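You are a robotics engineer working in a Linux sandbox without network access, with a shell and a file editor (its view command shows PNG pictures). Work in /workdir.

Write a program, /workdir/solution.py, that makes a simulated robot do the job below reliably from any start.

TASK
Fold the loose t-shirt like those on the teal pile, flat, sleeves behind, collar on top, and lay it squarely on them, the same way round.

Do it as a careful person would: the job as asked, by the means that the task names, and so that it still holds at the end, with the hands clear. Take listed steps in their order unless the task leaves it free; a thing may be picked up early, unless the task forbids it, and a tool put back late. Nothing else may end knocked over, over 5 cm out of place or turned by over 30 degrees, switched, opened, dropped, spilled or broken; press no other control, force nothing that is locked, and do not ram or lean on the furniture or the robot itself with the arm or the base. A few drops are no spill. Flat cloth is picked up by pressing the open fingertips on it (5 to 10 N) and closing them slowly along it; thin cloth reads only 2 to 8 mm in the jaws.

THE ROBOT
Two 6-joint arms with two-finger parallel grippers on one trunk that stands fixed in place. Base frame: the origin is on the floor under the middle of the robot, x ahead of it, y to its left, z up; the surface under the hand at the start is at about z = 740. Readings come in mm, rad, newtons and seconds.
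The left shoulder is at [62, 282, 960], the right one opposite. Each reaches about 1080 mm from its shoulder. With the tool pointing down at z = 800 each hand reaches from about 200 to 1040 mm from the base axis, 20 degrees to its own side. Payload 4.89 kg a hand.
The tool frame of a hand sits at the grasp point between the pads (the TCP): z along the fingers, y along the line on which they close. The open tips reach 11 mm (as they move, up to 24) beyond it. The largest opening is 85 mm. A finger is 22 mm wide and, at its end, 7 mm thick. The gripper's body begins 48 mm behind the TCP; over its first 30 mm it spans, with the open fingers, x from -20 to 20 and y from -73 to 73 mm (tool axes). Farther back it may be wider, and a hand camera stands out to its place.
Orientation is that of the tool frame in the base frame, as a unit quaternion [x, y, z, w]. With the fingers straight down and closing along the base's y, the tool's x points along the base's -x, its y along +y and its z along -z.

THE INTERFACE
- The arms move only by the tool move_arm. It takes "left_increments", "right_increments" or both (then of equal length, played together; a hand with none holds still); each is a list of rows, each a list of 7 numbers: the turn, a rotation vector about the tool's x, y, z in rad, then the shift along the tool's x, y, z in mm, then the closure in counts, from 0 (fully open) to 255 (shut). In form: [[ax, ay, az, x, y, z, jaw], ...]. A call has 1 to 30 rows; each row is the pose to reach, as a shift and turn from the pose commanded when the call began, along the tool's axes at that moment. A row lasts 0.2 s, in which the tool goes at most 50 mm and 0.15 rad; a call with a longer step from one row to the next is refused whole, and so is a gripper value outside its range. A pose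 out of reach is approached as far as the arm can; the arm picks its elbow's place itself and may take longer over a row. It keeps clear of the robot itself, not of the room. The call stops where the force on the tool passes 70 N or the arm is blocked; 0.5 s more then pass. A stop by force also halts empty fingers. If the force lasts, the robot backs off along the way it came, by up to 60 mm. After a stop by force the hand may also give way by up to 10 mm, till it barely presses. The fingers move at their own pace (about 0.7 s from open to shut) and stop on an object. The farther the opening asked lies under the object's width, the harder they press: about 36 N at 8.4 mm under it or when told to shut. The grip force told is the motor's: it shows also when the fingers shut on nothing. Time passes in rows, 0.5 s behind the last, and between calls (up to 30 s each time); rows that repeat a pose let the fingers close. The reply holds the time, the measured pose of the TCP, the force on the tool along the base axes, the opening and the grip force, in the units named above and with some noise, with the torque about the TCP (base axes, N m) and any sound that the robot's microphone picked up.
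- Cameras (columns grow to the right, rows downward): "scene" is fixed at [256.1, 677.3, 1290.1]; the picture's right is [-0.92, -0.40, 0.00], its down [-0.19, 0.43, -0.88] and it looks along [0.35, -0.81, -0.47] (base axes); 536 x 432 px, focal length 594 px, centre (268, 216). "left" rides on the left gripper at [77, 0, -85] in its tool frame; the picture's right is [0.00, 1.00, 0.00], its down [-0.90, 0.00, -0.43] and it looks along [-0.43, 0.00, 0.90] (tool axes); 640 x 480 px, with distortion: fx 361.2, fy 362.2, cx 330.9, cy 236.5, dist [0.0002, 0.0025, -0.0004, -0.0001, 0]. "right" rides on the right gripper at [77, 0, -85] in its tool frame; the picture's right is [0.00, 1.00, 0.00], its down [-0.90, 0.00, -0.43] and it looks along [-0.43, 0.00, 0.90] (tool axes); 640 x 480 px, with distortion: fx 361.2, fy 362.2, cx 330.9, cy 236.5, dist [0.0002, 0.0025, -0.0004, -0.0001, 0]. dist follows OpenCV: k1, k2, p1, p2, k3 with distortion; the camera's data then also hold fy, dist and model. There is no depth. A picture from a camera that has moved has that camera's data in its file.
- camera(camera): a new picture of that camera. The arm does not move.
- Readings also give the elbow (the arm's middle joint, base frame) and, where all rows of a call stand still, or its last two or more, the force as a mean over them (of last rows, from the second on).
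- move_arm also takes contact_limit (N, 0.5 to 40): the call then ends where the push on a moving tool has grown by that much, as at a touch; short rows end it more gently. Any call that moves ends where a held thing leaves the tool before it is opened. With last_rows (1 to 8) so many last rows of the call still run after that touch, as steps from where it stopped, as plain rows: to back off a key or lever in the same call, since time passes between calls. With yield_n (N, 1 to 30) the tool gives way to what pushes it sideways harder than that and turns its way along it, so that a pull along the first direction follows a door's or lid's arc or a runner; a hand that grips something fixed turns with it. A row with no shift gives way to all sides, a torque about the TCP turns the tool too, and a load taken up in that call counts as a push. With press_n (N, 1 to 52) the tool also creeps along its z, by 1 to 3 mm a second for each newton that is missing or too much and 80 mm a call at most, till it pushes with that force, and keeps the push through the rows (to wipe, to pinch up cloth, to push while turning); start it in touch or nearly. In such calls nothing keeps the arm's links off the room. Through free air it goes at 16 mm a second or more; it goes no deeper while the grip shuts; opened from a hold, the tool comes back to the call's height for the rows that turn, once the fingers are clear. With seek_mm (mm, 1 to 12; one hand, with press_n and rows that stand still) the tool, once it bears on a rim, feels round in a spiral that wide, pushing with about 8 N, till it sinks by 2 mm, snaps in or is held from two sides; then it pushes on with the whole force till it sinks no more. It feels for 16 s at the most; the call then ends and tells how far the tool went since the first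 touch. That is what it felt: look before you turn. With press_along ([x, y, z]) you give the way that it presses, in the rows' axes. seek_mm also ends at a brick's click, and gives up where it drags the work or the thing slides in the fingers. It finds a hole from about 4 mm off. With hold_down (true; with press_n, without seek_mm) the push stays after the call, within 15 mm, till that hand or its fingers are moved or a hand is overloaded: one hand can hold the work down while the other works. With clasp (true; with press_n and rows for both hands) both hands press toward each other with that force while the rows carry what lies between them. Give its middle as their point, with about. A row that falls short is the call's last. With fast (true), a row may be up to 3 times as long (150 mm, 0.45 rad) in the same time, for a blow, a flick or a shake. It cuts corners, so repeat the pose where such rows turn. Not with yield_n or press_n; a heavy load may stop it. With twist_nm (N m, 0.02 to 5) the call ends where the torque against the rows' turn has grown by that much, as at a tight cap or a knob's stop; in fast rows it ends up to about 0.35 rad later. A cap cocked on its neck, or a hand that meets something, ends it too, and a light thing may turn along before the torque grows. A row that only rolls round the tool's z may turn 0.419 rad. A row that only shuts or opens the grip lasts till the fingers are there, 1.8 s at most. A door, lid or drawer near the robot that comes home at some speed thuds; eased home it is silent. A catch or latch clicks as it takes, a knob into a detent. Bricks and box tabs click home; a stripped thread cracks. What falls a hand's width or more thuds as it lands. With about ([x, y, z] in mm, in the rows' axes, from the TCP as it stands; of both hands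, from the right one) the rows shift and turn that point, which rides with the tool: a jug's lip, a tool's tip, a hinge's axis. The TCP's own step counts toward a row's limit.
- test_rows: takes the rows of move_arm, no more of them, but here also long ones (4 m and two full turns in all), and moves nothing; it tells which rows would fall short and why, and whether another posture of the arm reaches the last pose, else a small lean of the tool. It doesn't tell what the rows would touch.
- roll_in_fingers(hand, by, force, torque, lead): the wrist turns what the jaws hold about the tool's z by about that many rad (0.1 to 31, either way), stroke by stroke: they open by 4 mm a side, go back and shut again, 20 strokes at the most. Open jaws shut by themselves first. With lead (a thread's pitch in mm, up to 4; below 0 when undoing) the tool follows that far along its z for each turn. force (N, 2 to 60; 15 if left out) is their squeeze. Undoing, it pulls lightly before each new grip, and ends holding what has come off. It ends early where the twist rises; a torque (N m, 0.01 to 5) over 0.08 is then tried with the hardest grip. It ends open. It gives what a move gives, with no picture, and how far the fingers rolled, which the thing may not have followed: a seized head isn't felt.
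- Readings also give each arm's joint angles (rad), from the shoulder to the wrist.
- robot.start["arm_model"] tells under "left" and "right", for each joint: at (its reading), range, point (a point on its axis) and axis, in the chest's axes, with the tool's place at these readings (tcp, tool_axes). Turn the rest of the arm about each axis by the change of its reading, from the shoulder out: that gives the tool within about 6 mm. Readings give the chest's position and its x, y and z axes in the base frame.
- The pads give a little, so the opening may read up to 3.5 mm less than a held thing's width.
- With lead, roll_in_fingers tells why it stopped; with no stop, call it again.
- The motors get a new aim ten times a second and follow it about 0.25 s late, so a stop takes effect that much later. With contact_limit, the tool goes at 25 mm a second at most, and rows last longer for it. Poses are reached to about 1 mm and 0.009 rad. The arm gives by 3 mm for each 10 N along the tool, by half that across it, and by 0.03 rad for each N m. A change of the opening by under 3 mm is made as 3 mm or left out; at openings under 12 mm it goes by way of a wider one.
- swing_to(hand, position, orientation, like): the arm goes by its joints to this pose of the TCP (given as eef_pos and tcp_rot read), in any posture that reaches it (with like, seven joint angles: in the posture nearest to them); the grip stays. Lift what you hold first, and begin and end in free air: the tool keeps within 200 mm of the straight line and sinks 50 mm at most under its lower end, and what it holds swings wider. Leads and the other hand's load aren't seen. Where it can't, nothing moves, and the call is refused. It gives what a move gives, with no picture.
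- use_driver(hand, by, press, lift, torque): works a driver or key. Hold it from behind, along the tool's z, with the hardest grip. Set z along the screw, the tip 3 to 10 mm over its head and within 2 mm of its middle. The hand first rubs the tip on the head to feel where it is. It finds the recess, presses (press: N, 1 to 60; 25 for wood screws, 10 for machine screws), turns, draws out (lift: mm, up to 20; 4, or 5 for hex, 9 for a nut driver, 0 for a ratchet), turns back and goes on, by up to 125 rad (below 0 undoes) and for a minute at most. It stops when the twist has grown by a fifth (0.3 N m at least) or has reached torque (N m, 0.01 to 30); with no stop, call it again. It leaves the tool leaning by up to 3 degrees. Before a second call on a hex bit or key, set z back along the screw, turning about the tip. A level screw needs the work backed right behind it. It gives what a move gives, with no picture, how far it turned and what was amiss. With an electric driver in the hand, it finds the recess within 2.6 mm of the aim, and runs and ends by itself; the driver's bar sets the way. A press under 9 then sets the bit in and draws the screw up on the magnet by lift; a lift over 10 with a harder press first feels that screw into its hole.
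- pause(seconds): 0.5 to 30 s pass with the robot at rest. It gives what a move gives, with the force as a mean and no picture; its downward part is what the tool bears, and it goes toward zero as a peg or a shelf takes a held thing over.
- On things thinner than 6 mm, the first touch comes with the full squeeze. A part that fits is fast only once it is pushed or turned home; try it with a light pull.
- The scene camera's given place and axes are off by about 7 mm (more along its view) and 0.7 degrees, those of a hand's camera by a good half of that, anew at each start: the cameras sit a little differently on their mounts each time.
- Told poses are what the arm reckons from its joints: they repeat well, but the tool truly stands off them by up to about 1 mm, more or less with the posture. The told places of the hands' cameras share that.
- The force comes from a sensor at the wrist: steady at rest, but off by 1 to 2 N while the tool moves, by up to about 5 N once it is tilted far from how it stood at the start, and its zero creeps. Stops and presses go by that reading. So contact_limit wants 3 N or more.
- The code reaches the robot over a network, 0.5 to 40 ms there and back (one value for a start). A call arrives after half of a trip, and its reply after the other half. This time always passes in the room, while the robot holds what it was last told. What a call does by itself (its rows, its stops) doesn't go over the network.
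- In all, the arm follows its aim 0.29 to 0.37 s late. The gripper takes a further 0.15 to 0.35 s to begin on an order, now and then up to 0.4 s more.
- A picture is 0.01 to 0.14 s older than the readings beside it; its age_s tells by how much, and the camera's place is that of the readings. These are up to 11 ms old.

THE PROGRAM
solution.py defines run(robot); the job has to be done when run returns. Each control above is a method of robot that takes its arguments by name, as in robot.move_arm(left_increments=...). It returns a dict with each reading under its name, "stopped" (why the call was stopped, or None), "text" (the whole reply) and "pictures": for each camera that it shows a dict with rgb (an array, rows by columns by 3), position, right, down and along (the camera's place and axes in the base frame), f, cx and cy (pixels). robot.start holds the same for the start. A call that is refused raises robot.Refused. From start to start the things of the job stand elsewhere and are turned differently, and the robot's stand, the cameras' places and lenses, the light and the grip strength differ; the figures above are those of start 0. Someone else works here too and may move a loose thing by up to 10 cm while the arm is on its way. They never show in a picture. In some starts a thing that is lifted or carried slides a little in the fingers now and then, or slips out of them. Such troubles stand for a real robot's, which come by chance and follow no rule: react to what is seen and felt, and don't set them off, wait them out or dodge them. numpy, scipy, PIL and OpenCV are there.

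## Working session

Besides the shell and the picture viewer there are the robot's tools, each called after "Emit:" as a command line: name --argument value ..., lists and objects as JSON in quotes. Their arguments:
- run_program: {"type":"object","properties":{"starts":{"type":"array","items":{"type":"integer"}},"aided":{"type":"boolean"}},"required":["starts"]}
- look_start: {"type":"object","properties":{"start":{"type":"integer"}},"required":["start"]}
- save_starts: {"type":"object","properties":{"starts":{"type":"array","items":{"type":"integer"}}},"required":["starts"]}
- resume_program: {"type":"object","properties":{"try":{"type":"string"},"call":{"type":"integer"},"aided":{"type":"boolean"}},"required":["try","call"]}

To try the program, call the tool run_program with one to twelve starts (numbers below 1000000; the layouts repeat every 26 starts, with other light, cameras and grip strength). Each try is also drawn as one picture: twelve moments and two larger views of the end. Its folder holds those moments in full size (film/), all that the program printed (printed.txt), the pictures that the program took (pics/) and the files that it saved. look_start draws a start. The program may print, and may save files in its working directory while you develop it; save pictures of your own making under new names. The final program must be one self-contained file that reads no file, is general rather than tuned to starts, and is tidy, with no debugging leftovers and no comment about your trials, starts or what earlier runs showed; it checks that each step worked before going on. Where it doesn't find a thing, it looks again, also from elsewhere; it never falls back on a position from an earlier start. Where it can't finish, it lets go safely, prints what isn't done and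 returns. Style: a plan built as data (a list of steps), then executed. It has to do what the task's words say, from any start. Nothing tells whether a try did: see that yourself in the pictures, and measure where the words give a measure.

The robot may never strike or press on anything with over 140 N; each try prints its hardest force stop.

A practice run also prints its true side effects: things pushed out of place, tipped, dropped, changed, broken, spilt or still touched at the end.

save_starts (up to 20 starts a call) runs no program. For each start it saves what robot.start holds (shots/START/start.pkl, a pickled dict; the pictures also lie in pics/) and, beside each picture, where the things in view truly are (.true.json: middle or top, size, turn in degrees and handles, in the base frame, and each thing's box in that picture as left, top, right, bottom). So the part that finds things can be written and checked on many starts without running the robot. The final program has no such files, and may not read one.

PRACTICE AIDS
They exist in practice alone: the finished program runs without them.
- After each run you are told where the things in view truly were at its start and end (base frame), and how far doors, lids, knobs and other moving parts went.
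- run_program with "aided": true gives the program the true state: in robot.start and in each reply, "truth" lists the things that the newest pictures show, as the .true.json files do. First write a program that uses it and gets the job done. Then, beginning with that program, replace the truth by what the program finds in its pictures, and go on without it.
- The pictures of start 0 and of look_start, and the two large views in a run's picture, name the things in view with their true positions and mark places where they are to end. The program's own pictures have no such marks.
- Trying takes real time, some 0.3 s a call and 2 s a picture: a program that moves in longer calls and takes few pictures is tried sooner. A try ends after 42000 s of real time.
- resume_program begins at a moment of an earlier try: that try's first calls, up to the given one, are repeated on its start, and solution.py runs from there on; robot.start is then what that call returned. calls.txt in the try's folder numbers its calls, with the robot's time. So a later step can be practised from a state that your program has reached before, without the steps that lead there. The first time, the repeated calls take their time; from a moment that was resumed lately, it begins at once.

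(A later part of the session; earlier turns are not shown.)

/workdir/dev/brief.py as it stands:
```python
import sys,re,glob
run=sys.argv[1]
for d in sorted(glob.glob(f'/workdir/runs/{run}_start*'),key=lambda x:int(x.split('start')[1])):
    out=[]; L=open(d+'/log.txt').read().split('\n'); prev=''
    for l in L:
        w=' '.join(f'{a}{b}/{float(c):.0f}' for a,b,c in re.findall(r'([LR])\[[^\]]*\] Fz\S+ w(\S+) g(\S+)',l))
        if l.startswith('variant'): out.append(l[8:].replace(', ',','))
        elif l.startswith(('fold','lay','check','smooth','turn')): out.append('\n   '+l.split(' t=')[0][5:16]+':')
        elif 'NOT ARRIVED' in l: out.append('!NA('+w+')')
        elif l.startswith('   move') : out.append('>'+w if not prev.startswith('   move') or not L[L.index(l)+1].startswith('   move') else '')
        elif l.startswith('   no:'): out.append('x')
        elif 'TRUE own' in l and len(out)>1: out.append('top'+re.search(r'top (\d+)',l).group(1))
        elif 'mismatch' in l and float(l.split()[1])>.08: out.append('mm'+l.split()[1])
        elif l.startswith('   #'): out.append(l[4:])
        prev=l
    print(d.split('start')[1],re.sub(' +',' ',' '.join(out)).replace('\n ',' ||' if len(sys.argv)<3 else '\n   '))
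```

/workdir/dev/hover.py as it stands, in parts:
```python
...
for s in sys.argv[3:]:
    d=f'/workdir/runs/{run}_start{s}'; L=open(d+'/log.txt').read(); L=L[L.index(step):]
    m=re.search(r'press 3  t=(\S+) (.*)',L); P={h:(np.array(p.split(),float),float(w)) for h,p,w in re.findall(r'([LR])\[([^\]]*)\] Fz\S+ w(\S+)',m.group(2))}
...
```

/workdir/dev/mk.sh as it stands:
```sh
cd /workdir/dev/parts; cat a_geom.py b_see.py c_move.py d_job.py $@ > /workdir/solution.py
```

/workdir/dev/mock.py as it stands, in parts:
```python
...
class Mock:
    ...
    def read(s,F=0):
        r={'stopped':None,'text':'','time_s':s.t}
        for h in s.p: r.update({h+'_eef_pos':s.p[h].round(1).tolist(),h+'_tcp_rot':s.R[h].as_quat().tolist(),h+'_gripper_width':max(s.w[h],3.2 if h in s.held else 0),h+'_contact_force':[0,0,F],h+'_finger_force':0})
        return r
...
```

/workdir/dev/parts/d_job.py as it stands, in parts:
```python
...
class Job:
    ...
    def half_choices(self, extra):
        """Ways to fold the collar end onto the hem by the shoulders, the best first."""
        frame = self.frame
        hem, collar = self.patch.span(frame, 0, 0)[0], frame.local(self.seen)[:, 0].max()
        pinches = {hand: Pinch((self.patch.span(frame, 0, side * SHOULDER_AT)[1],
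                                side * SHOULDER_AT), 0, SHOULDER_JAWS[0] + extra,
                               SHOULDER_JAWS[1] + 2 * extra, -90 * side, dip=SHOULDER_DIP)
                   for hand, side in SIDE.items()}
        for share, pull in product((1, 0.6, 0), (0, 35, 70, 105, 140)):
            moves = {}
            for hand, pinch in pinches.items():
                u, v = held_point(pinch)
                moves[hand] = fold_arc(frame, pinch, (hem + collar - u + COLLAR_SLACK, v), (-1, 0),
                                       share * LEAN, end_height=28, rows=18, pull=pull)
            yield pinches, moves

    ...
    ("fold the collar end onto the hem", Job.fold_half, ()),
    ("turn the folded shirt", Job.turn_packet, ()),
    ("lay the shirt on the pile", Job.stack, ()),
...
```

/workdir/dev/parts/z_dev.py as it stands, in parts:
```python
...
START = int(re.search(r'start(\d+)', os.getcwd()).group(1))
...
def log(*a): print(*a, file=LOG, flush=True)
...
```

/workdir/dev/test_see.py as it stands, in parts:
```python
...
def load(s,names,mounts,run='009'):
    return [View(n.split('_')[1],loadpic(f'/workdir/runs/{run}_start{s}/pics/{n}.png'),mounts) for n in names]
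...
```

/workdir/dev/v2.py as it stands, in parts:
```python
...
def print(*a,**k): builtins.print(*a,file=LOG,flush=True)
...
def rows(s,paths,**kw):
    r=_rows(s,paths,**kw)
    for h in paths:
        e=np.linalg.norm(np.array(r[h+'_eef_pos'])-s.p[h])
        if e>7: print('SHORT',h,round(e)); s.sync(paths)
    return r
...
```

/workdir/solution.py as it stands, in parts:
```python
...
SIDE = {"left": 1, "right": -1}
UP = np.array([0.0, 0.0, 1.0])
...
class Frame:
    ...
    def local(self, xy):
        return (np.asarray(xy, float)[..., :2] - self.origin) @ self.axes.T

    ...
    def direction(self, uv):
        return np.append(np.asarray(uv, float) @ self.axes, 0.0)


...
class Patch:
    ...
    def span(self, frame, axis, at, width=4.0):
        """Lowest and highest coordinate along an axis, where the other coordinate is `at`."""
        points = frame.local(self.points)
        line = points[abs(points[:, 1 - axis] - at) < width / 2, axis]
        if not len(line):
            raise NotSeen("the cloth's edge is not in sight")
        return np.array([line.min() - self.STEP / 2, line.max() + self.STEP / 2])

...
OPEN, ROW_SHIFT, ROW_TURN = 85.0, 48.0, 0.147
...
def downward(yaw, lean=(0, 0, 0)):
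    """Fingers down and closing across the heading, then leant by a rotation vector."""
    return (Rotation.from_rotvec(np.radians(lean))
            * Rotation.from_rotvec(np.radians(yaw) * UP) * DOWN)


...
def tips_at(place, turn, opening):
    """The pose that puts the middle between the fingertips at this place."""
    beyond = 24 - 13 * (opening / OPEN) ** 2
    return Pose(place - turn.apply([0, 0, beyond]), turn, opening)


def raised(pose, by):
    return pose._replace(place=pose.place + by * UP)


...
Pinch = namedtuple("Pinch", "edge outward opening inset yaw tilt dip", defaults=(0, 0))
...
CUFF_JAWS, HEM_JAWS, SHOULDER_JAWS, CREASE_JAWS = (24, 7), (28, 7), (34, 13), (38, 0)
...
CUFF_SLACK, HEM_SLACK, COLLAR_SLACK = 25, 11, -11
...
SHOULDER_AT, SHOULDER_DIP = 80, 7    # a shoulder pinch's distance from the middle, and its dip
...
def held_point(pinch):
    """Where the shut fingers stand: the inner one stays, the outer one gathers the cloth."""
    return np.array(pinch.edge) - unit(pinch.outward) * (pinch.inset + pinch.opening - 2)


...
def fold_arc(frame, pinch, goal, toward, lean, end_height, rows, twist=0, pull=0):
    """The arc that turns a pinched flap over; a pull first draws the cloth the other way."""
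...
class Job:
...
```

View /workdir/dev/t.png

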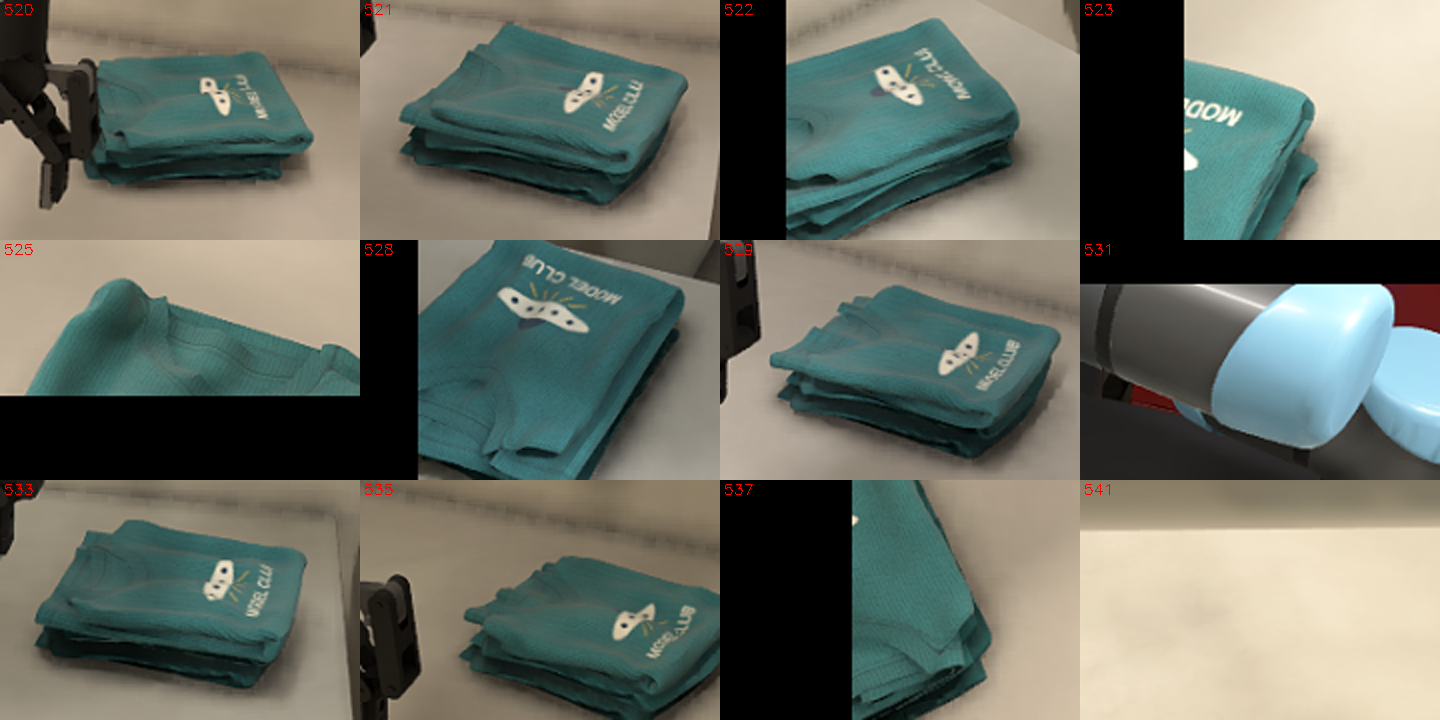

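```bash
cd /workdir; cp solution.py dev/sol_017.py; cat > dev/parts/z_var.py <<'E'
V = START % 3
OUTS = [[(12, 28, 0, 50), (75, 22, 0, 50)], [(10, 32, 0.5, 44), (65, 32, 0, 44)], None][V]
LEANS = (55, 40, 30, 18, 0) if V == 2 else (30, 18, 0)
log('variant', OUTS, LEANS)
def half_choices(self, extra):
    frame = self.frame
    hem, collar = self.patch.span(frame, 0, 0)[0], frame.local(self.seen)[:, 0].max()
    pinches = {hand: Pinch((self.patch.span(frame, 0, side * SHOULDER_AT)[1],
                            side * SHOULDER_AT), 0, SHOULDER_JAWS[0] + extra,
                           SHOULDER_JAWS[1] + 2 * extra, -90 * side, dip=SHOULDER_DIP)
               for hand, side in SIDE.items()}
    for lean, pull in product(LEANS, (0, 35, 70, 105, 140)):
        moves = {}
        for hand, pinch in pinches.items():
            u, v = held_point(pinch); goal = hem + collar - u + COLLAR_SLACK
            arc, out = fold_arc(frame, pinch, (goal, v), (-1, 0), lean, end_height=28, rows=18, pull=pull)
            if OUTS:
                axis = np.cross(UP, frame.direction((-1, 0))) * lean
                out = [tips_at(frame(goal + pull - s, v, h), downward(frame.yaw + pinch.yaw, axis * k), o) for s, h, k, o in OUTS]
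                out.append(raised(out[-1], 80)._replace(opening=OPEN))
            moves[hand] = arc, out
        log('   # lean', lean, 'pull', pull) if 0 else None
        self.last_half = lean, pull
        yield pinches, moves
Job.half_choices = half_choices
_lap = Job.look_at_packet
def lap(s, *a):
    if s.last_half: log('   # half', s.last_half); s.last_half = None
    _lap(s, *a)
Job.look_at_packet = lap
E
sh dev/mk.sh z_dev.py z_var.py; python3 dev/mock.py 0,1,2,3,5,11,15; for s in 0 1 2 3 5 11 15; do grep -E 'variant|# half' /tmp/m/000_start$s/log.txt | tr '\n' ' '; echo; done; python3 - <<'E'
out=[]
for l,v in ((0,0),(3,0),(5,0),(15,0),(0,1),(3,1),(5,1),(21,1),(0,2),(3,2),(5,2),(2,2)):
    out.append(next(s for s in range(546,700) if s%26==l and s%3==v))
print(out)
E
```

```text
0 t=155 [-144. -104.] [111. 103.] []
1 t=152 [-142. -102.] [114. 104.] []
2 t=166 [-143. -104.] [112. 103.] []
3 t=154 [-145. -105.] [110. 103.] []
5 t=151 [-144. -105.] [112. 104.] ["t142 short row 0 arms (-1, 'w2', 'sh')"]
11 t=153 [-143. -104.] [112. 104.] []
15 t=156 [-144. -105.] [112. 105.] []
variant [(12, 28, 0, 50), (75, 22, 0, 50)] (30, 18, 0)    # half (30, 0) 
variant [(10, 32, 0.5, 44), (65, 32, 0, 44)] (30, 18, 0)    # half (30, 0) 
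variant None (55, 40, 30, 18, 0)    # half (55, 70) 
variant [(12, 28, 0, 50), (75, 22, 0, 50)] (30, 18, 0)    # half (30, 0) 
variant None (55, 40, 30, 18, 0)    # half (55, 0) 
variant None (55, 40, 30, 18, 0)    # half (55, 0) 
variant [(12, 28, 0, 50), (75, 22, 0, 50)] (30, 18, 0)    # half (30, 35) 
[546, 549, 603, 561, 598, 601, 577, 619, 572, 575, 551, 548]
```

Emit:
run_program --starts '[546,549,603,561,598,601,577,619,572,575,551,548]' --aided true

```text
start 546: the program ran to its end; ended at 127 s after 98 calls; force stops 0; side effects: none; picture: runs/018_start546/film.png
truly, at the start (base frame, mm): teal t-shirt middle [540.0, 103.0, 742.0], its own corners (two of the hem, then the upper outer ends) [[310.0, -115.0, 742.0], [256.0, 246.0, 742.0], [625.0, 393.0, 743.0], [706.0, -150.0, 743.0]], the middle of its top edge [761.0, 136.0, 742.0], 100% lying open; folded teal t-shirt middle [463.0, -438.0, 771.0], turned -67.0 degrees; folded teal t-shirt middle [470.0, -429.0, 750.0], turned -69.0 degrees
truly, at the end (base frame, mm): teal t-shirt middle [448.0, -442.0, 794.0], its own corners (two of the hem, then the upper outer ends) [[544.0, -356.0, 796.0], [586.0, -447.0, 793.0], [484.0, -410.0, 799.0], [414.0, -405.0, 792.0]], the middle of its top edge [552.0, -402.0, 787.0], 29% lying open; folded teal t-shirt middle [463.0, -438.0, 771.0], turned -67.0 degrees; folded teal t-shirt middle [470.0, -429.0, 750.0], turned -69.0 degrees

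start 549: the program ran to its end; ended at 146 s after 117 calls; force stops 0; side effects: none; picture: runs/018_start549/film.png
truly, at the start (base frame, mm): teal t-shirt middle [497.0, -31.0, 742.0], its own corners (two of the hem, then the upper outer ends) [[224.0, -192.0, 742.0], [252.0, 172.0, 742.0], [645.0, 233.0, 743.0], [602.0, -314.0, 743.0]], the middle of its top edge [720.0, -48.0, 742.0], 100% lying open; folded teal t-shirt middle [499.0, -508.0, 771.0], turned -112.0 degrees; folded teal t-shirt middle [509.0, -505.0, 750.0], turned -114.0 degrees
truly, at the end (base frame, mm): teal t-shirt middle [485.0, -506.0, 794.0], its own corners (two of the hem, then the upper outer ends) [[616.0, -535.0, 793.0], [580.0, -616.0, 796.0], [522.0, -469.0, 811.0], [489.0, -428.0, 791.0]], the middle of its top edge [566.0, -529.0, 787.0], 28% lying open; folded teal t-shirt middle [499.0, -508.0, 771.0], turned -112.0 degrees

start 603: the program ran to its end; ended at 122 s after 100 calls; force stops 0; side effects: none; picture: runs/018_start603/film.png
truly, at the start (base frame, mm): teal t-shirt middle [547.0, -29.0, 742.0], its own corners (two of the hem, then the upper outer ends) [[271.0, -186.0, 742.0], [306.0, 177.0, 742.0], [699.0, 232.0, 743.0], [647.0, -314.0, 743.0]], the middle of its top edge [770.0, -50.0, 742.0], 100% lying open; folded teal t-shirt middle [431.0, -449.0, 771.0], turned -78.0 degrees; folded teal t-shirt middle [442.0, -436.0, 750.0], turned -80.0 degrees
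truly, at the end (base frame, mm): teal t-shirt middle [418.0, -455.0, 793.0], its own corners (two of the hem, then the upper outer ends) [[545.0, -403.0, 796.0], [535.0, -472.0, 793.0], [437.0, -406.0, 810.0], [401.0, -392.0, 791.0]], the middle of its top edge [526.0, -435.0, 793.0], 29% lying open; folded teal t-shirt middle [431.0, -449.0, 771.0], turned -78.0 degrees; folded teal t-shirt middle [442.0, -436.0, 750.0], turned -80.0 degrees

start 561: the program ran to its end; ended at 130 s after 99 calls; force stops 0; side effects: none; picture: runs/018_start561/film.png
truly, at the start (base frame, mm): teal t-shirt middle [494.0, 63.0, 742.0], its own corners (two of the hem, then the upper outer ends) [[208.0, -76.0, 742.0], [267.0, 284.0, 742.0], [663.0, 313.0, 743.0], [575.0, -229.0, 743.0]], the middle of its top edge [715.0, 27.0, 742.0], 100% lying open; folded teal t-shirt middle [469.0, -423.0, 771.0], turned -102.0 degrees; folded teal t-shirt middle [479.0, -427.0, 750.0], turned -104.0 degrees
truly, at the end (base frame, mm): teal t-shirt middle [461.0, -424.0, 792.0], its own corners (two of the hem, then the upper outer ends) [[591.0, -425.0, 791.0], [569.0, -523.0, 794.0], [520.0, -411.0, 790.0], [454.0, -350.0, 790.0]], the middle of its top edge [568.0, -438.0, 788.0], 30% lying open; folded teal t-shirt middle [469.0, -423.0, 771.0], turned -102.0 degrees; folded teal t-shirt middle [479.0, -427.0, 750.0], turned -104.0 degrees

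start 598: the program ran to its end; ended at 138 s after 111 calls; force stops 0; side effects: none; picture: runs/018_start598/film.png
truly, at the start (base frame, mm): teal t-shirt middle [540.0, 103.0, 742.0], its own corners (two of the hem, then the upper outer ends) [[310.0, -115.0, 742.0], [256.0, 246.0, 742.0], [625.0, 393.0, 743.0], [706.0, -150.0, 743.0]], the middle of its top edge [761.0, 136.0, 742.0], 100% lying open; folded teal t-shirt middle [463.0, -438.0, 771.0], turned -67.0 degrees; folded teal t-shirt middle [470.0, -429.0, 750.0], turned -69.0 degrees
truly, at the end (base frame, mm): teal t-shirt middle [455.0, -443.0, 794.0], its own corners (two of the hem, then the upper outer ends) [[553.0, -354.0, 789.0], [592.0, -433.0, 795.0], [468.0, -482.0, 787.0], [413.0, -396.0, 790.0]], the middle of its top edge [557.0, -406.0, 787.0], 29% lying open; folded teal t-shirt middle [463.0, -438.0, 771.0], turned -67.0 degrees; folded teal t-shirt middle [470.0, -429.0, 750.0], turned -69.0 degrees

start 601: the program ran to its end; ended at 127 s after 102 calls; force stops 0; side effects: none; picture: runs/018_start601/film.png
truly, at the start (base frame, mm): teal t-shirt middle [497.0, -31.0, 742.0], its own corners (two of the hem, then the upper outer ends) [[224.0, -192.0, 742.0], [252.0, 171.0, 742.0], [645.0, 233.0, 743.0], [602.0, -314.0, 743.0]], the middle of its top edge [720.0, -48.0, 742.0], 100% lying open; folded teal t-shirt middle [499.0, -508.0, 771.0], turned -112.0 degrees; folded teal t-shirt middle [509.0, -505.0, 750.0], turned -114.0 degrees
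truly, at the end (base frame, mm): teal t-shirt middle [486.0, -505.0, 795.0], its own corners (two of the hem, then the upper outer ends) [[622.0, -521.0, 791.0], [585.0, -562.0, 792.0], [525.0, -483.0, 809.0], [518.0, -418.0, 792.0]], the middle of its top edge [575.0, -542.0, 787.0], 28% lying open

start 577: the program ran to its end; ended at 124 s after 99 calls; force stops 0; side effects: none; picture: runs/018_start577/film.png
truly, at the start (base frame, mm): teal t-shirt middle [547.0, -29.0, 742.0], its own corners (two of the hem, then the upper outer ends) [[271.0, -186.0, 742.0], [306.0, 177.0, 742.0], [699.0, 232.0, 743.0], [647.0, -314.0, 743.0]], the middle of its top edge [770.0, -50.0, 742.0], 100% lying open; folded teal t-shirt middle [431.0, -449.0, 771.0], turned -78.0 degrees; folded teal t-shirt middle [442.0, -436.0, 750.0], turned -80.0 degrees
truly, at the end (base frame, mm): teal t-shirt middle [407.0, -461.0, 792.0], its own corners (two of the hem, then the upper outer ends) [[522.0, -412.0, 797.0], [547.0, -508.0, 795.0], [426.0, -435.0, 791.0], [424.0, -459.0, 787.0]], the middle of its top edge [510.0, -437.0, 788.0], 30% lying open; folded teal t-shirt middle [428.0, -450.0, 771.0], turned -78.0 degrees; folded teal t-shirt middle [439.0, -437.0, 750.0], turned -80.0 degrees

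start 619: the program ran to its end; ended at 126 s after 96 calls; force stops 0; side effects: none; picture: runs/018_start619/film.png
truly, at the start (base frame, mm): teal t-shirt middle [547.0, 35.0, 742.0], its own corners (two of the hem, then the upper outer ends) [[260.0, -101.0, 742.0], [322.0, 258.0, 742.0], [719.0, 284.0, 743.0], [625.0, -257.0, 743.0]], the middle of its top edge [768.0, -3.0, 742.0], 100% lying open; folded teal t-shirt middle [478.0, -434.0, 771.0], turned -106.0 degrees; folded teal t-shirt middle [488.0, -435.0, 750.0], turned -109.0 degrees
truly, at the end (base frame, mm): teal t-shirt middle [467.0, -431.0, 793.0], its own corners (two of the hem, then the upper outer ends) [[595.0, -439.0, 798.0], [579.0, -507.0, 797.0], [508.0, -396.0, 802.0], [480.0, -371.0, 790.0]], the middle of its top edge [572.0, -463.0, 791.0], 28% lying open; folded teal t-shirt middle [478.0, -434.0, 771.0], turned -106.0 degrees; folded teal t-shirt middle [488.0, -435.0, 750.0], turned -109.0 degrees

start 572: the program ran to its end; ended at 127 s after 101 calls; force stops 0; side effects: none; picture: runs/018_start572/film.png
truly, at the start (base frame, mm): teal t-shirt middle [540.0, 104.0, 742.0], its own corners (two of the hem, then the upper outer ends) [[310.0, -115.0, 742.0], [256.0, 246.0, 742.0], [625.0, 394.0, 743.0], [706.0, -149.0, 743.0]], the middle of its top edge [761.0, 136.0, 742.0], 100% lying open; folded teal t-shirt middle [463.0, -438.0, 771.0], turned -67.0 degrees; folded teal t-shirt middle [470.0, -428.0, 750.0], turned -69.0 degrees
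truly, at the end (base frame, mm): teal t-shirt middle [447.0, -449.0, 794.0], its own corners (two of the hem, then the upper outer ends) [[546.0, -380.0, 791.0], [588.0, -442.0, 792.0], [469.0, -405.0, 804.0], [386.0, -410.0, 791.0]], the middle of its top edge [541.0, -400.0, 788.0], 28% lying open; folded teal t-shirt middle [463.0, -438.0, 771.0], turned -67.0 degrees; folded teal t-shirt middle [470.0, -428.0, 750.0], turned -69.0 degrees

start 575: the program ran to its end; ended at 128 s after 107 calls; force stops 0; side effects: none; picture: runs/018_start575/film.png
truly, at the start (base frame, mm): teal t-shirt middle [497.0, -31.0, 742.0], its own corners (two of the hem, then the upper outer ends) [[224.0, -192.0, 742.0], [252.0, 171.0, 742.0], [645.0, 233.0, 743.0], [602.0, -314.0, 743.0]], the middle of its top edge [720.0, -48.0, 742.0], 100% lying open; folded teal t-shirt middle [499.0, -508.0, 771.0], turned -112.0 degrees; folded teal t-shirt middle [509.0, -505.0, 750.0], turned -114.0 degrees
truly, at the end (base frame, mm): teal t-shirt middle [475.0, -503.0, 794.0], its own corners (two of the hem, then the upper outer ends) [[590.0, -527.0, 802.0], [581.0, -603.0, 797.0], [526.0, -514.0, 788.0], [464.0, -415.0, 793.0]], the middle of its top edge [560.0, -529.0, 797.0], 29% lying open; folded teal t-shirt middle [499.0, -508.0, 771.0], turned -112.0 degrees; folded teal t-shirt middle [509.0, -505.0, 750.0], turned -114.0 degrees

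start 551: the program ran to its end; ended at 140 s after 126 calls; force stops 0; side effects: none; picture: runs/018_start551/film.png
truly, at the start (base frame, mm): teal t-shirt middle [547.0, -29.0, 742.0], its own corners (two of the hem, then the upper outer ends) [[271.0, -186.0, 742.0], [306.0, 177.0, 742.0], [699.0, 233.0, 743.0], [648.0, -314.0, 743.0]], the middle of its top edge [770.0, -50.0, 742.0], 100% lying open; folded teal t-shirt middle [431.0, -448.0, 771.0], turned -78.0 degrees; folded teal t-shirt middle [442.0, -436.0, 750.0], turned -80.0 degrees
truly, at the end (base frame, mm): teal t-shirt middle [404.0, -454.0, 794.0], its own corners (two of the hem, then the upper outer ends) [[526.0, -398.0, 799.0], [547.0, -490.0, 796.0], [398.0, -398.0, 801.0], [356.0, -403.0, 790.0]], the middle of its top edge [496.0, -420.0, 808.0], 29% lying open; folded teal t-shirt middle [431.0, -448.0, 771.0], turned -78.0 degrees; folded teal t-shirt middle [442.0, -436.0, 750.0], turned -80.0 degrees

start 548: the program ran to its end; ended at 127 s after 107 calls; force stops 0; side effects: none; picture: runs/018_start548/film.png
truly, at the start (base frame, mm): teal t-shirt middle [659.0, 122.0, 742.0], its own corners (two of the hem, then the upper outer ends) [[383.0, -35.0, 742.0], [418.0, 328.0, 742.0], [812.0, 383.0, 743.0], [759.0, -163.0, 743.0]], the middle of its top edge [882.0, 101.0, 742.0], 100% lying open; folded teal t-shirt middle [592.0, -379.0, 771.0], turned -103.0 degrees; folded teal t-shirt middle [601.0, -381.0, 750.0], turned -105.0 degrees
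truly, at the end (base frame, mm): teal t-shirt middle [587.0, -376.0, 793.0], its own corners (two of the hem, then the upper outer ends) [[722.0, -383.0, 794.0], [708.0, -457.0, 793.0], [631.0, -352.0, 805.0], [598.0, -304.0, 790.0]], the middle of its top edge [688.0, -398.0, 791.0], 30% lying open; folded teal t-shirt middle [592.0, -379.0, 771.0], turned -103.0 degrees; folded teal t-shirt middle [601.0, -381.0, 750.0], turned -105.0 degrees
```

```bash
cd /workdir; cat > dev/two.py <<'E'
import cv2,numpy as np,glob,sys,re
run=sys.argv[1]; S=sys.argv[2:]; rows=[]
for part in (S[:6],S[6:]):
    for k in (0,1):
        r=[]
        for s in part:
            d=f'/workdir/runs/{run}_start{s}'; fs=sorted(glob.glob(d+'/look?.png')); im=cv2.imread(d+'/end.png' if k else next(f for f in fs if cv2.imread(f).shape[0]==340))
            if im is None: im=np.zeros((340,320,3),np.uint8)
            if k: im=im[::-1,::-1].copy()
            im=cv2.resize(im[20:-20],None,fx=.75,fy=.75,interpolation=cv2.INTER_AREA); cv2.putText(im,s+(' end' if k else ' half'),(3,12),0,.45,(0,0,255),1); r.append(im)
        rows.append(np.hstack(r))
cv2.imwrite('/workdir/dev/t.png',np.vstack(rows))
for s in S:
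    L=open(f'/workdir/runs/{run}_start{s}/log.txt').read(); T=re.findall(r'neck (\[.*?\]) top (\d+).*box (.*) open',L); h=re.findall(r'# half (.*)',L)
    w=re.findall(r'w(\d\.\d) ',L.split('fold the collar')[-1].split('turn the')[0])[-2:]
    print(s,h,w,'half',T[-3][:2],'end',T[-1][0],T[-1][1],T[-1][2].replace(', ',','),len(re.findall('press 6',L)),re.findall(r'STOP.*',L))
E
python3 dev/two.py 018 546 549 603 561 598 601 577 619 572 575 551 548
```

```text
546 ['(30, 0)'] ['3.3', '2.1'] half ('[-97, 26, 6]', '48') end [97, -2, 47] 76 [[-119,105],[-119,-102],[108,-109],[109,109]] 5 []
549 ['(30, 35)'] ['4.0', '2.4'] half ('[-100, 3, 6]', '43') end [70, 8, 47] 83 [[-113,-98],[108,-123],[125,85],[-109,97]] 6 []
603 ['(30, 0)'] ['3.6', '2.7'] half ('[-113, 5, 12]', '43') end [96, -7, 53] 76 [[-112,96],[-123,-103],[100,-120],[129,77]] 5 []
561 ['(30, 70)'] ['3.9', '2.3'] half ('[-113, -10, 17]', '39') end [97, 9, 48] 72 [[-120,-97],[107,-124],[124,92],[-115,102]] 5 []
598 ['(30, 0)'] ['4.8', '2.9'] half ('[-24, 15, 31]', '60') end [99, -7, 47] 77 [[-115,101],[-115,-95],[123,-101],[114,112]] 6 []
601 ['(30, 35)'] ['5.2', '2.0'] half ('[-107, -4, 7]', '51') end [84, 0, 47] 92 [[-114,-104],[119,-93],[120,101],[-114,96]] 5 []
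577 ['(30, 0)'] ['4.4', '1.6'] half ('[-66, 25, 22]', '50') end [83, -5, 48] 76 [[-122,106],[-129,-110],[100,-128],[118,85]] 5 []
619 ['(30, 0)'] ['3.2', '2.3'] half ('[-111, -2, 12]', '41') end [99, 1, 51] 74 [[-119,-102],[120,-105],[119,101],[-116,100]] 5 []
572 ['(40, 0)'] ['4.3', '2.3'] half ('[-111, -2, 7]', '43') end [87, 5, 48] 81 [[-119,101],[-120,-99],[114,-113],[110,90]] 5 []
575 ['(40, 35)'] ['4.4', '2.0'] half ('[-13, 9, 37]', '64') end [66, 5, 57] 77 [[-116,-107],[113,-115],[108,85],[-123,95]] 5 []
551 ['(55, 140)'] ['3.2', '1.5'] half ('[-78, -18, 26]', '66') end [68, 14, 68] 83 [[-124,96],[-127,-105],[96,-126],[109,83]] 6 []
548 ['(40, 35)'] ['3.3', '3.3'] half ('[-111, 0, 7]', '38') end [97, 3, 51] 80 [[-112,-100],[124,-108],[130,98],[-111,104]] 5 []
```

View /workdir/dev/t.png

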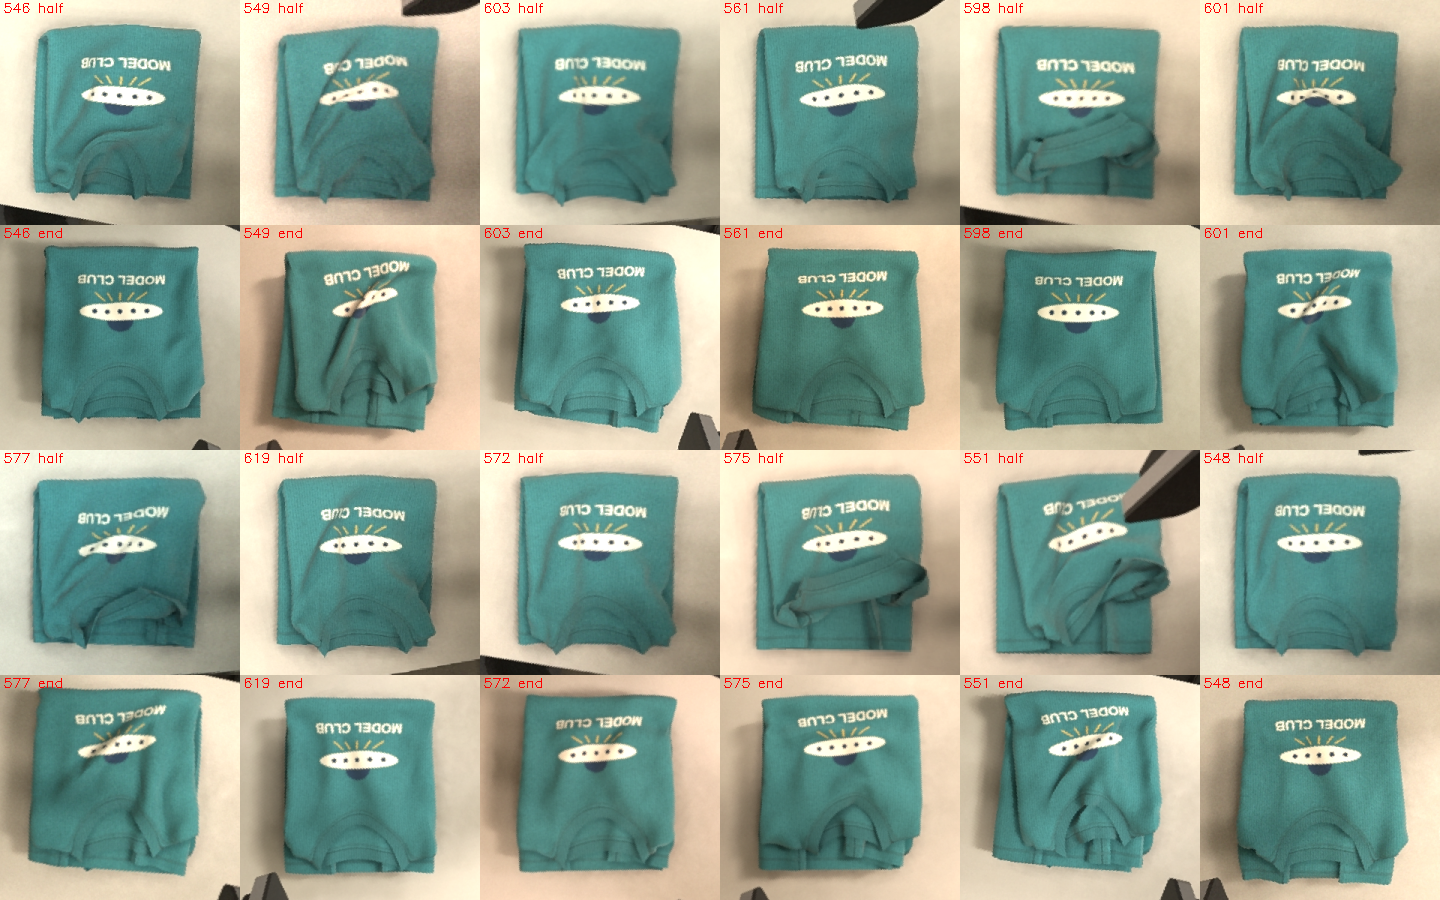

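```bash
cd /workdir; python3 dev/brief.py 018 | grep -E '^(549|601|577|575|551|603|598)' | sed 's/.*||the collar/collar/' | cut -c1-420; python3 - <<'E'
import cv2,numpy as np,glob
S=(549,601,577,575,551,603); rows=[]
def lab(im,t): im=im.copy(); cv2.putText(im,t,(3,im.shape[0]-4),0,.45,(0,0,255),1); return im
for k in range(4):
    r=[]
    for s in S:
        d=f'runs/018_start{s}'; L=sorted(glob.glob(d+'/look?.png')); P=sorted(glob.glob(d+'/pinch?.png'))
        flat=[f for f in L if cv2.imread(f).shape[0]>340]; pk=[f for f in L if f not in flat]
        if k==0: im=cv2.imread(flat[-1])[:300]
        if k==1: im=cv2.imread(P[2]); im=np.hstack([im[20:220,40:200],im[260:460,40:200]])
        if k==2: im=cv2.imread(pk[0])[20:-20]
        if k==3: im=cv2.imread(pk[-1])[20:-20]
        r.append(lab(cv2.resize(im,None,fx=.8,fy=.8,interpolation=cv2.INTER_AREA),f'{s} '+('strip','pinch','half','turned')[k]))
    rows.append(np.hstack(r))
cv2.imwrite('dev/t.png',np.vstack(rows))
E
```

```text
collar : x >L4.0/27 R2.9/7 >L4.0/27 R2.4/6 half (30, 35) top44  ||the folded : turn [470. -19.] -> [433. 224. 18. 102.] >L7.3/23 R4.0/27 >L7.7/24 R4.0/27 top43 turn [447. -20.] -> [412. 224. 18. 102.] >L7.7/23 R6.8/23 >L7.3/22 R6.4/22 top42  ||he shirt on: x x x x far [60. 40. 10.] near [ 0. 10. 10.] >L7.7/23 R7.7/16 >L6.4/20 R7.3/15  ||that it li: top83
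collar : x x x x >L3.6/42 R1.5/42 >L3.2/42 R1.5/42 half (55, 140) top66  ||the folded : x x x x turn [630. -21.] -> [567. 187. 18. 102.] mm0.09 mm0.16 >L6.5/29 R4.4/42 >L6.5/28 R4.4/42 top66 x x turn [605. -22.] -> [546. 223. 18. 110.] >L6.8/34 R7.7/22 >L6.8/33 R7.1/20 top66  ||he shirt on: x x x x far [10. 15. 10.] near [-15. 10. 10.] >L7.7/30 R7.1/29 >L7.1/29 R7.1/28  ||that it li: top83
collar : x x x x x x >L4.8/7 R2.0/36 >L4.4/5 R2.0/36 half (40, 35) top64  ||the folded : turn [473. -24.] -> [438. 220. 18. 102.] >L6.8/22 R7.7/20 >L6.8/21 R6.4/17 top64  ||he shirt on: x x x x far [60. 40. 10.] near [ 0. 10. 10.] >L8.4/23 R6.8/28 >L7.7/20 R6.4/26  ||that it li: top77
collar : >L4.4/40 R1.6/38 >L4.4/40 R1.6/38 half (30, 0) top50  ||the folded : turn [488. -15.] -> [452. 229. 18. 102.] >L8.1/16 R6.4/25 >L7.2/14 R5.2/40 top52  ||he shirt on: x x x x far [10. 15. 10.] near [-15. 10. 10.] >L7.2/33 R6.4/32 >L6.8/32 R6.4/31  ||that it li: top76
collar : >L4.0/23 R0.0/0 >L5.2/23 R2.9/5 >L4.8/24 R2.9/5 half (30, 0) top60  ||the folded : turn [479. 98.] -> [ 448. -149. 18. -102.] >L7.2/14 R7.2/16 >L6.5/13 R6.8/15 top62  ||he shirt on: x x far [10. 15. 10.] near [ 0. 25. -5.] >L6.8/19 R7.6/12 >L6.8/19 R7.6/12  ||that it li: top77
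collar : x >L5.2/22 R2.0/25 >L5.2/20 R2.0/25 half (30, 35) top51  ||the folded : turn [472. -14.] -> [436. 229. 18. 102.] >L7.5/23 R6.4/21 >L7.2/21 R6.1/20 top49  ||he shirt on: x x x x far [60. 40. 10.] near [ 0. 10. 10.] >L6.1/25 R7.2/26 >L5.2/21 R6.7/24  ||that it li: top92
collar : >L3.6/21 R2.7/4 >L3.6/22 R2.7/4 half (30, 0) top43  ||the folded : turn [484. -20.] -> [448. 224. 18. 102.] >L7.5/17 R6.3/11 >L7.2/16 R6.3/11 top37  ||he shirt on: x x x x far [10. 15. 10.] near [-15. 10. 10.] >L5.1/14 R8.1/18 >L4.8/13 R8.1/18  ||that it li: top76
```

View /workdir/dev/t.png

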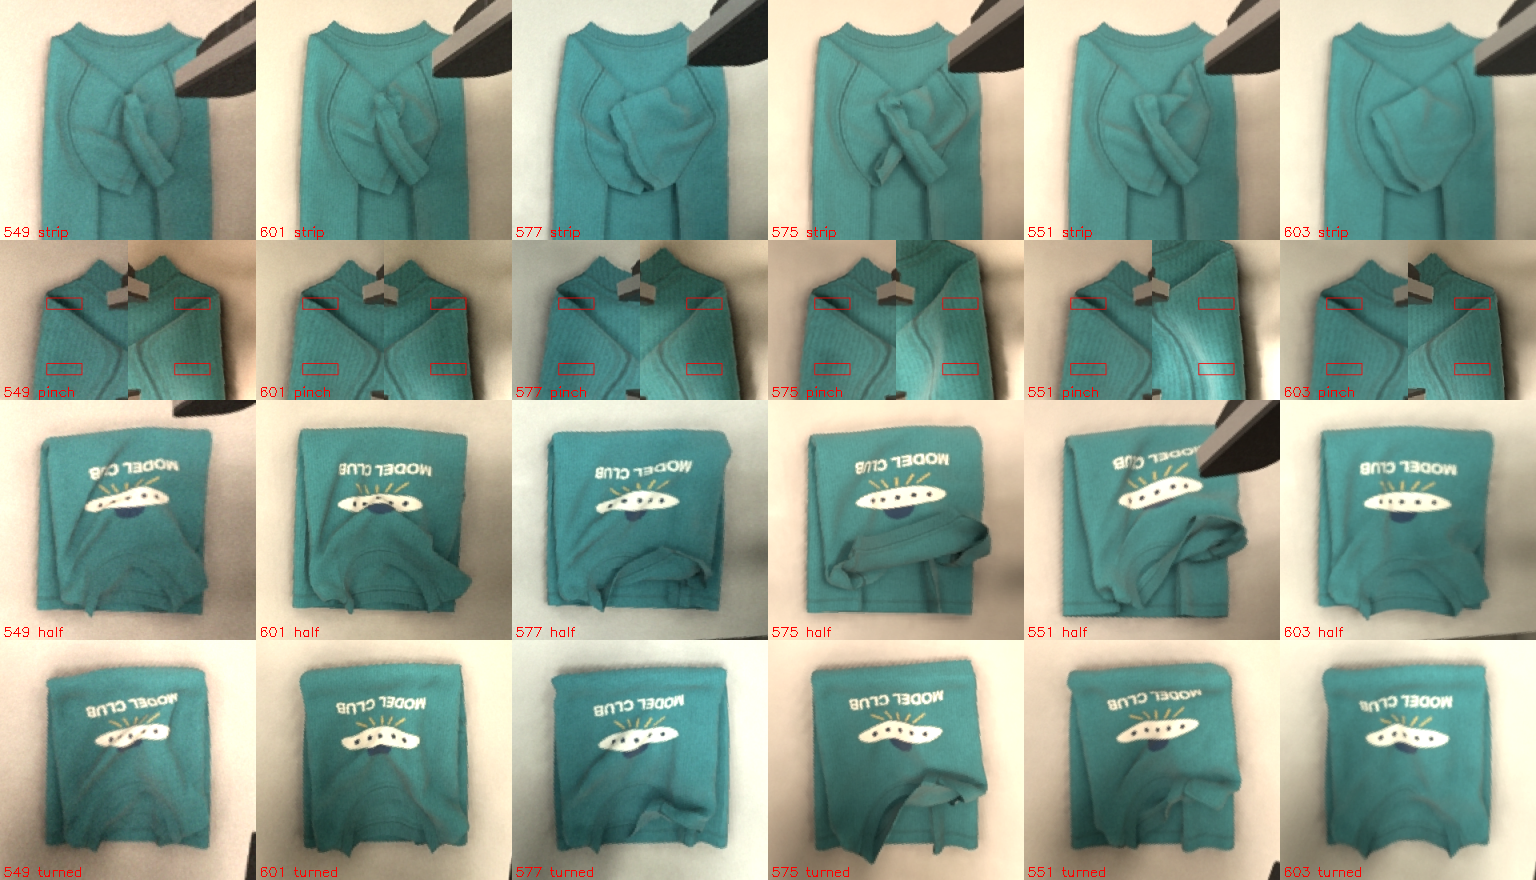

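```bash
cd /workdir; python3 - <<'E'
import re,glob
rows=[]
for d in sorted(glob.glob('runs/01[678]_start*')):
    L=open(d+'/log.txt').read(); a,b=L.split('fold the collar')
    sd=re.findall(r'sides (.*) ends (.*) at',a)[-1]; f=lambda t:[[float(x) for x in p.split()] for p in re.findall(r'\[([^\]]*)\]',t)]
    S,E=f(sd[0]),f(sd[1]); m=re.search(r'press 6 .*?Fz(\S+) w(\S+) g(\S+) .*?Fz(\S+) w(\S+) g(\S+)',b); m2=re.search(r'move .*? w(\S+) g.*? w(\S+) g',b)
    var=re.search(r'variant (8.*?)\|',L)
    rows.append((S[-1][0],f"{d[5:8]}/{d[-3:]} {var.group(1) if var else '':15s} L edge {S[-1][1]:.0f} end {E[0][1]:.0f} F{m.group(1)} w{m.group(2)}>{m2.group(1)} | R edge {S[-1][0]:.0f} end {E[-1][1]:.0f} F{m.group(4)} w{m.group(5)}>{m2.group(2)}"))
for r in sorted(rows): print(r[1])
E
python3 - <<'E'
import glob,cv2,numpy as np
d='/workdir/runs/018_start575'; fs=sorted(glob.glob(d+'/pics/*_left.png')); print([f.split('/')[-1] for f in sorted(glob.glob(d+'/pics/*.png'))])
E
```

```text
018/577                 L edge 98 end 484 F8.0 w4.8>4.4 | R edge -106 end 475 F6.2 w1.6>1.6
016/498 81 (33, 9) 7    L edge 98 end 485 F7.9 w6.2>5.9 | R edge -104 end 482 F5.6 w0.0>0.0
016/387 81 (33, 9) 7    L edge 94 end 485 F8.0 w5.9>5.6 | R edge -104 end 470 F7.0 w3.1>2.8
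018/546                 L edge 96 end 484 F6.9 w3.6>3.3 | R edge -104 end 461 F5.6 w2.1>2.1
016/444 81 (33, 9) 7    L edge 99 end 483 F6.1 w6.3>5.9 | R edge -103 end 470 F7.7 w4.1>3.7
018/603                 L edge 95 end 483 F8.7 w3.9>3.6 | R edge -103 end 482 F7.5 w3.3>2.7
018/548                 L edge 98 end 483 F6.3 w3.7>3.3 | R edge -103 end 483 F7.1 w3.3>3.3
016/453 81 (33, 9) 7    L edge 95 end 484 F5.8 w4.5>4.5 | R edge -103 end 483 F5.5 w0.8>0.5
016/454 80 (34, 13) 7   L edge 98 end 483 F8.1 w3.1>3.1 | R edge -103 end 482 F6.8 w3.1>2.9
017/525                 L edge 98 end 481 F7.1 w3.2>3.2 | R edge -103 end 461 F6.4 w2.0>2.0
016/398 80 (32, 13) 2   L edge 96 end 482 F7.7 w5.0>4.3 | R edge -102 end 462 F7.0 w3.3>3.3
016/440 80 (32, 13) 2   L edge 102 end 482 F8.1 w6.4>6.4 | R edge -102 end 482 F7.6 w3.2>3.2
017/520                 L edge 97 end 483 F5.5 w5.2>2.8 | R edge -102 end 483 F6.9 w3.5>3.5
017/528                 L edge 97 end 482 F7.4 w6.4>4.8 | R edge -101 end 483 F7.0 w4.0>3.5
016/503 80 (32, 13) 2   L edge 103 end 484 F7.5 w6.4>6.4 | R edge -101 end 483 F7.2 w2.1>2.1
017/533                 L edge 98 end 480 F5.5 w4.5>3.8 | R edge -101 end 481 F7.4 w2.8>2.8
018/575                 L edge 97 end 482 F6.5 w5.3>4.8 | R edge -101 end 459 F5.0 w2.0>2.0
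017/522                 L edge 93 end 483 F7.8 w5.9>5.3 | R edge -100 end 464 F6.0 w2.5>1.6
017/521                 L edge 99 end 484 F8.0 w7.3>6.8 | R edge -100 end 466 F7.0 w2.3>2.3
017/529                 L edge 98 end 483 F5.4 w3.2>3.2 | R edge -100 end 484 F8.0 w4.4>3.6
017/535                 L edge 96 end 482 F6.9 w4.1>3.5 | R edge -100 end 459 F6.2 w2.9>2.9
017/537                 L edge 98 end 483 F6.6 w3.5>3.3 | R edge -100 end 483 F7.3 w3.5>3.3
018/551                 L edge 95 end 484 F8.9 w3.6>3.6 | R edge -99 end 454 F6.4 w1.5>1.5
017/523                 L edge 95 end 482 F7.9 w4.7>4.3 | R edge -99 end 461 F5.3 w1.6>1.6
018/561                 L edge 95 end 485 F8.9 w4.4>4.4 | R edge -99 end 485 F7.3 w2.9>2.3
018/598                 L edge 94 end 483 F7.4 w4.0>4.0 | R edge -98 end 461 F6.5 w0.0>0.0
016/436 80 (34, 13) 7   L edge 94 end 484 F8.9 w7.2>6.5 | R edge -98 end 483 F7.8 w4.0>3.6
016/481 80 (34, 13) 7   L edge 93 end 482 F7.2 w4.8>4.3 | R edge -98 end 482 F7.1 w6.0>2.0
016/497 80 (32, 13) 2   L edge 95 end 483 F7.3 w3.6>3.6 | R edge -97 end 461 F8.2 w4.0>4.0
018/601                 L edge 98 end 484 F7.2 w5.5>5.2 | R edge -97 end 484 F6.3 w7.5>2.0
018/619                 L edge 96 end 484 F6.1 w6.4>3.2 | R edge -96 end 482 F6.1 w3.5>2.3
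017/541                 L edge 91 end 483 F6.5 w3.2>2.7 | R edge -96 end 482 F7.6 w3.2>3.2
018/572                 L edge 96 end 482 F4.4 w4.9>4.9 | R edge -96 end 481 F6.0 w2.9>2.3
016/475 80 (34, 13) 7   L edge 100 end 482 F6.3 w6.8>6.5 | R edge -89 end 482 F6.2 w2.3>2.1
017/531                 L edge 95 end 482 F7.2 w5.5>3.6 | R edge -80 end 483 F6.7 w6.0>1.9
018/549                 L edge 98 end 484 F6.3 w6.8>4.0 | R edge -62 end 481 F5.4 w2.9>2.9
['000_left.png', '000_right.png', '000_scene.png', '002_left.png', '003_right.png', '006_left.png', '007_right.png', '008_right.png', '010_right.png', '012_right.png', '013_right.png', '017_left.png', '018_right.png', '029_left.png', '030_right.png', '031_right.png', '035_right.png', '036_left.png', '048_left.png', '049_right.png', '050_right.png', '059_left.png', '060_right.png', '072_left.png', '073_right.png', '074_right.png', '078_left.png', '079_right.png', '092_left.png', '093_right.png', '094_right.png', '096_right.png', '105_left.png', '106_right.png', '125_right.png', '126_right.png']
```

```bash
cd /workdir; cat runs/018_start575/pics/048_left.json | head -c 900; echo; sed -n '46,50p' runs/018_start575/calls.txt | cut -c1-200; python3 - <<'E'
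import pickle,numpy as np,cv2
from scipy.spatial.transform import Rotation
ims=[]
for n in (0,3,7,12,18,22):
    st=pickle.load(open(f'/workdir/shots/{n}/start.pkl','rb')); h=('left','right')[n%2]; p=st['pictures'][h]
    R=Rotation.from_quat(st[h+'_tcp_rot']); P=np.array(st[h+'_eef_pos']); A=np.array([p['right'],p['down'],p['along']]); im=np.ascontiguousarray(p['rgb'][...,::-1]); w=st[h+'_gripper_width']/2
    print(n,R.inv().apply(np.array(p['position'])-P).round(),p['f'],im.shape)
    for side in (1,-1):
        for m,col in ((0,(0,255,255)),(4,(0,0,255))):
            pts=[(x*(11+m),side*y,z) for x in (1,-1) for y,z in ((w-m,11+m),(w+7+m,11+m),(w-m,-48),(73+m,-48))]
            c=(P+R.apply(pts)-p['position'])@A.T; px=c[:,:2]/c[:,2:]*p['f']+[p['cx'],p['cy']]
            cv2.polylines(im,[cv2.convexHull(np.int32(px))],True,col,1)
    ims.append(cv2.resize(im[200:],(768,336)))
cv2.imwrite('dev/t.png',np.vstack([np.hstack(ims[i:i+2]) for i in (0,2,4)]))
E
```

```text
{"position": [492.0, 191.4, 1153.9], "right": [0.9973, -0.0723, 0.0011], "down": [-0.0656, -0.8976, 0.436], "along": [-0.0306, -0.435, -0.8999], "f": 361.2, "cx": 330.9, "cy": 236.5, "fy": 362.2, "dist": [0.0002, 0.0025, -0.0004, -0.0001, 0], "model": "radial", "age_s": 0.034}
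46 49.6 s test_rows
47 49.6 s test_rows
48 49.6 s test_rows
49 49.6 s test_rows
50 51.9 s move_arm
0 [ 76.  -0. -85.] 361.2 (480, 640, 3)
3 [ 76.   0. -84.] 361.2 (480, 640, 3)
7 [ 77.   0. -84.] 361.2 (480, 640, 3)
12 [ 77.  -1. -84.] 361.2 (480, 640, 3)
18 [ 77.   0. -84.] 361.2 (480, 640, 3)
22 [ 77.   0. -84.] 361.2 (480, 640, 3)
```

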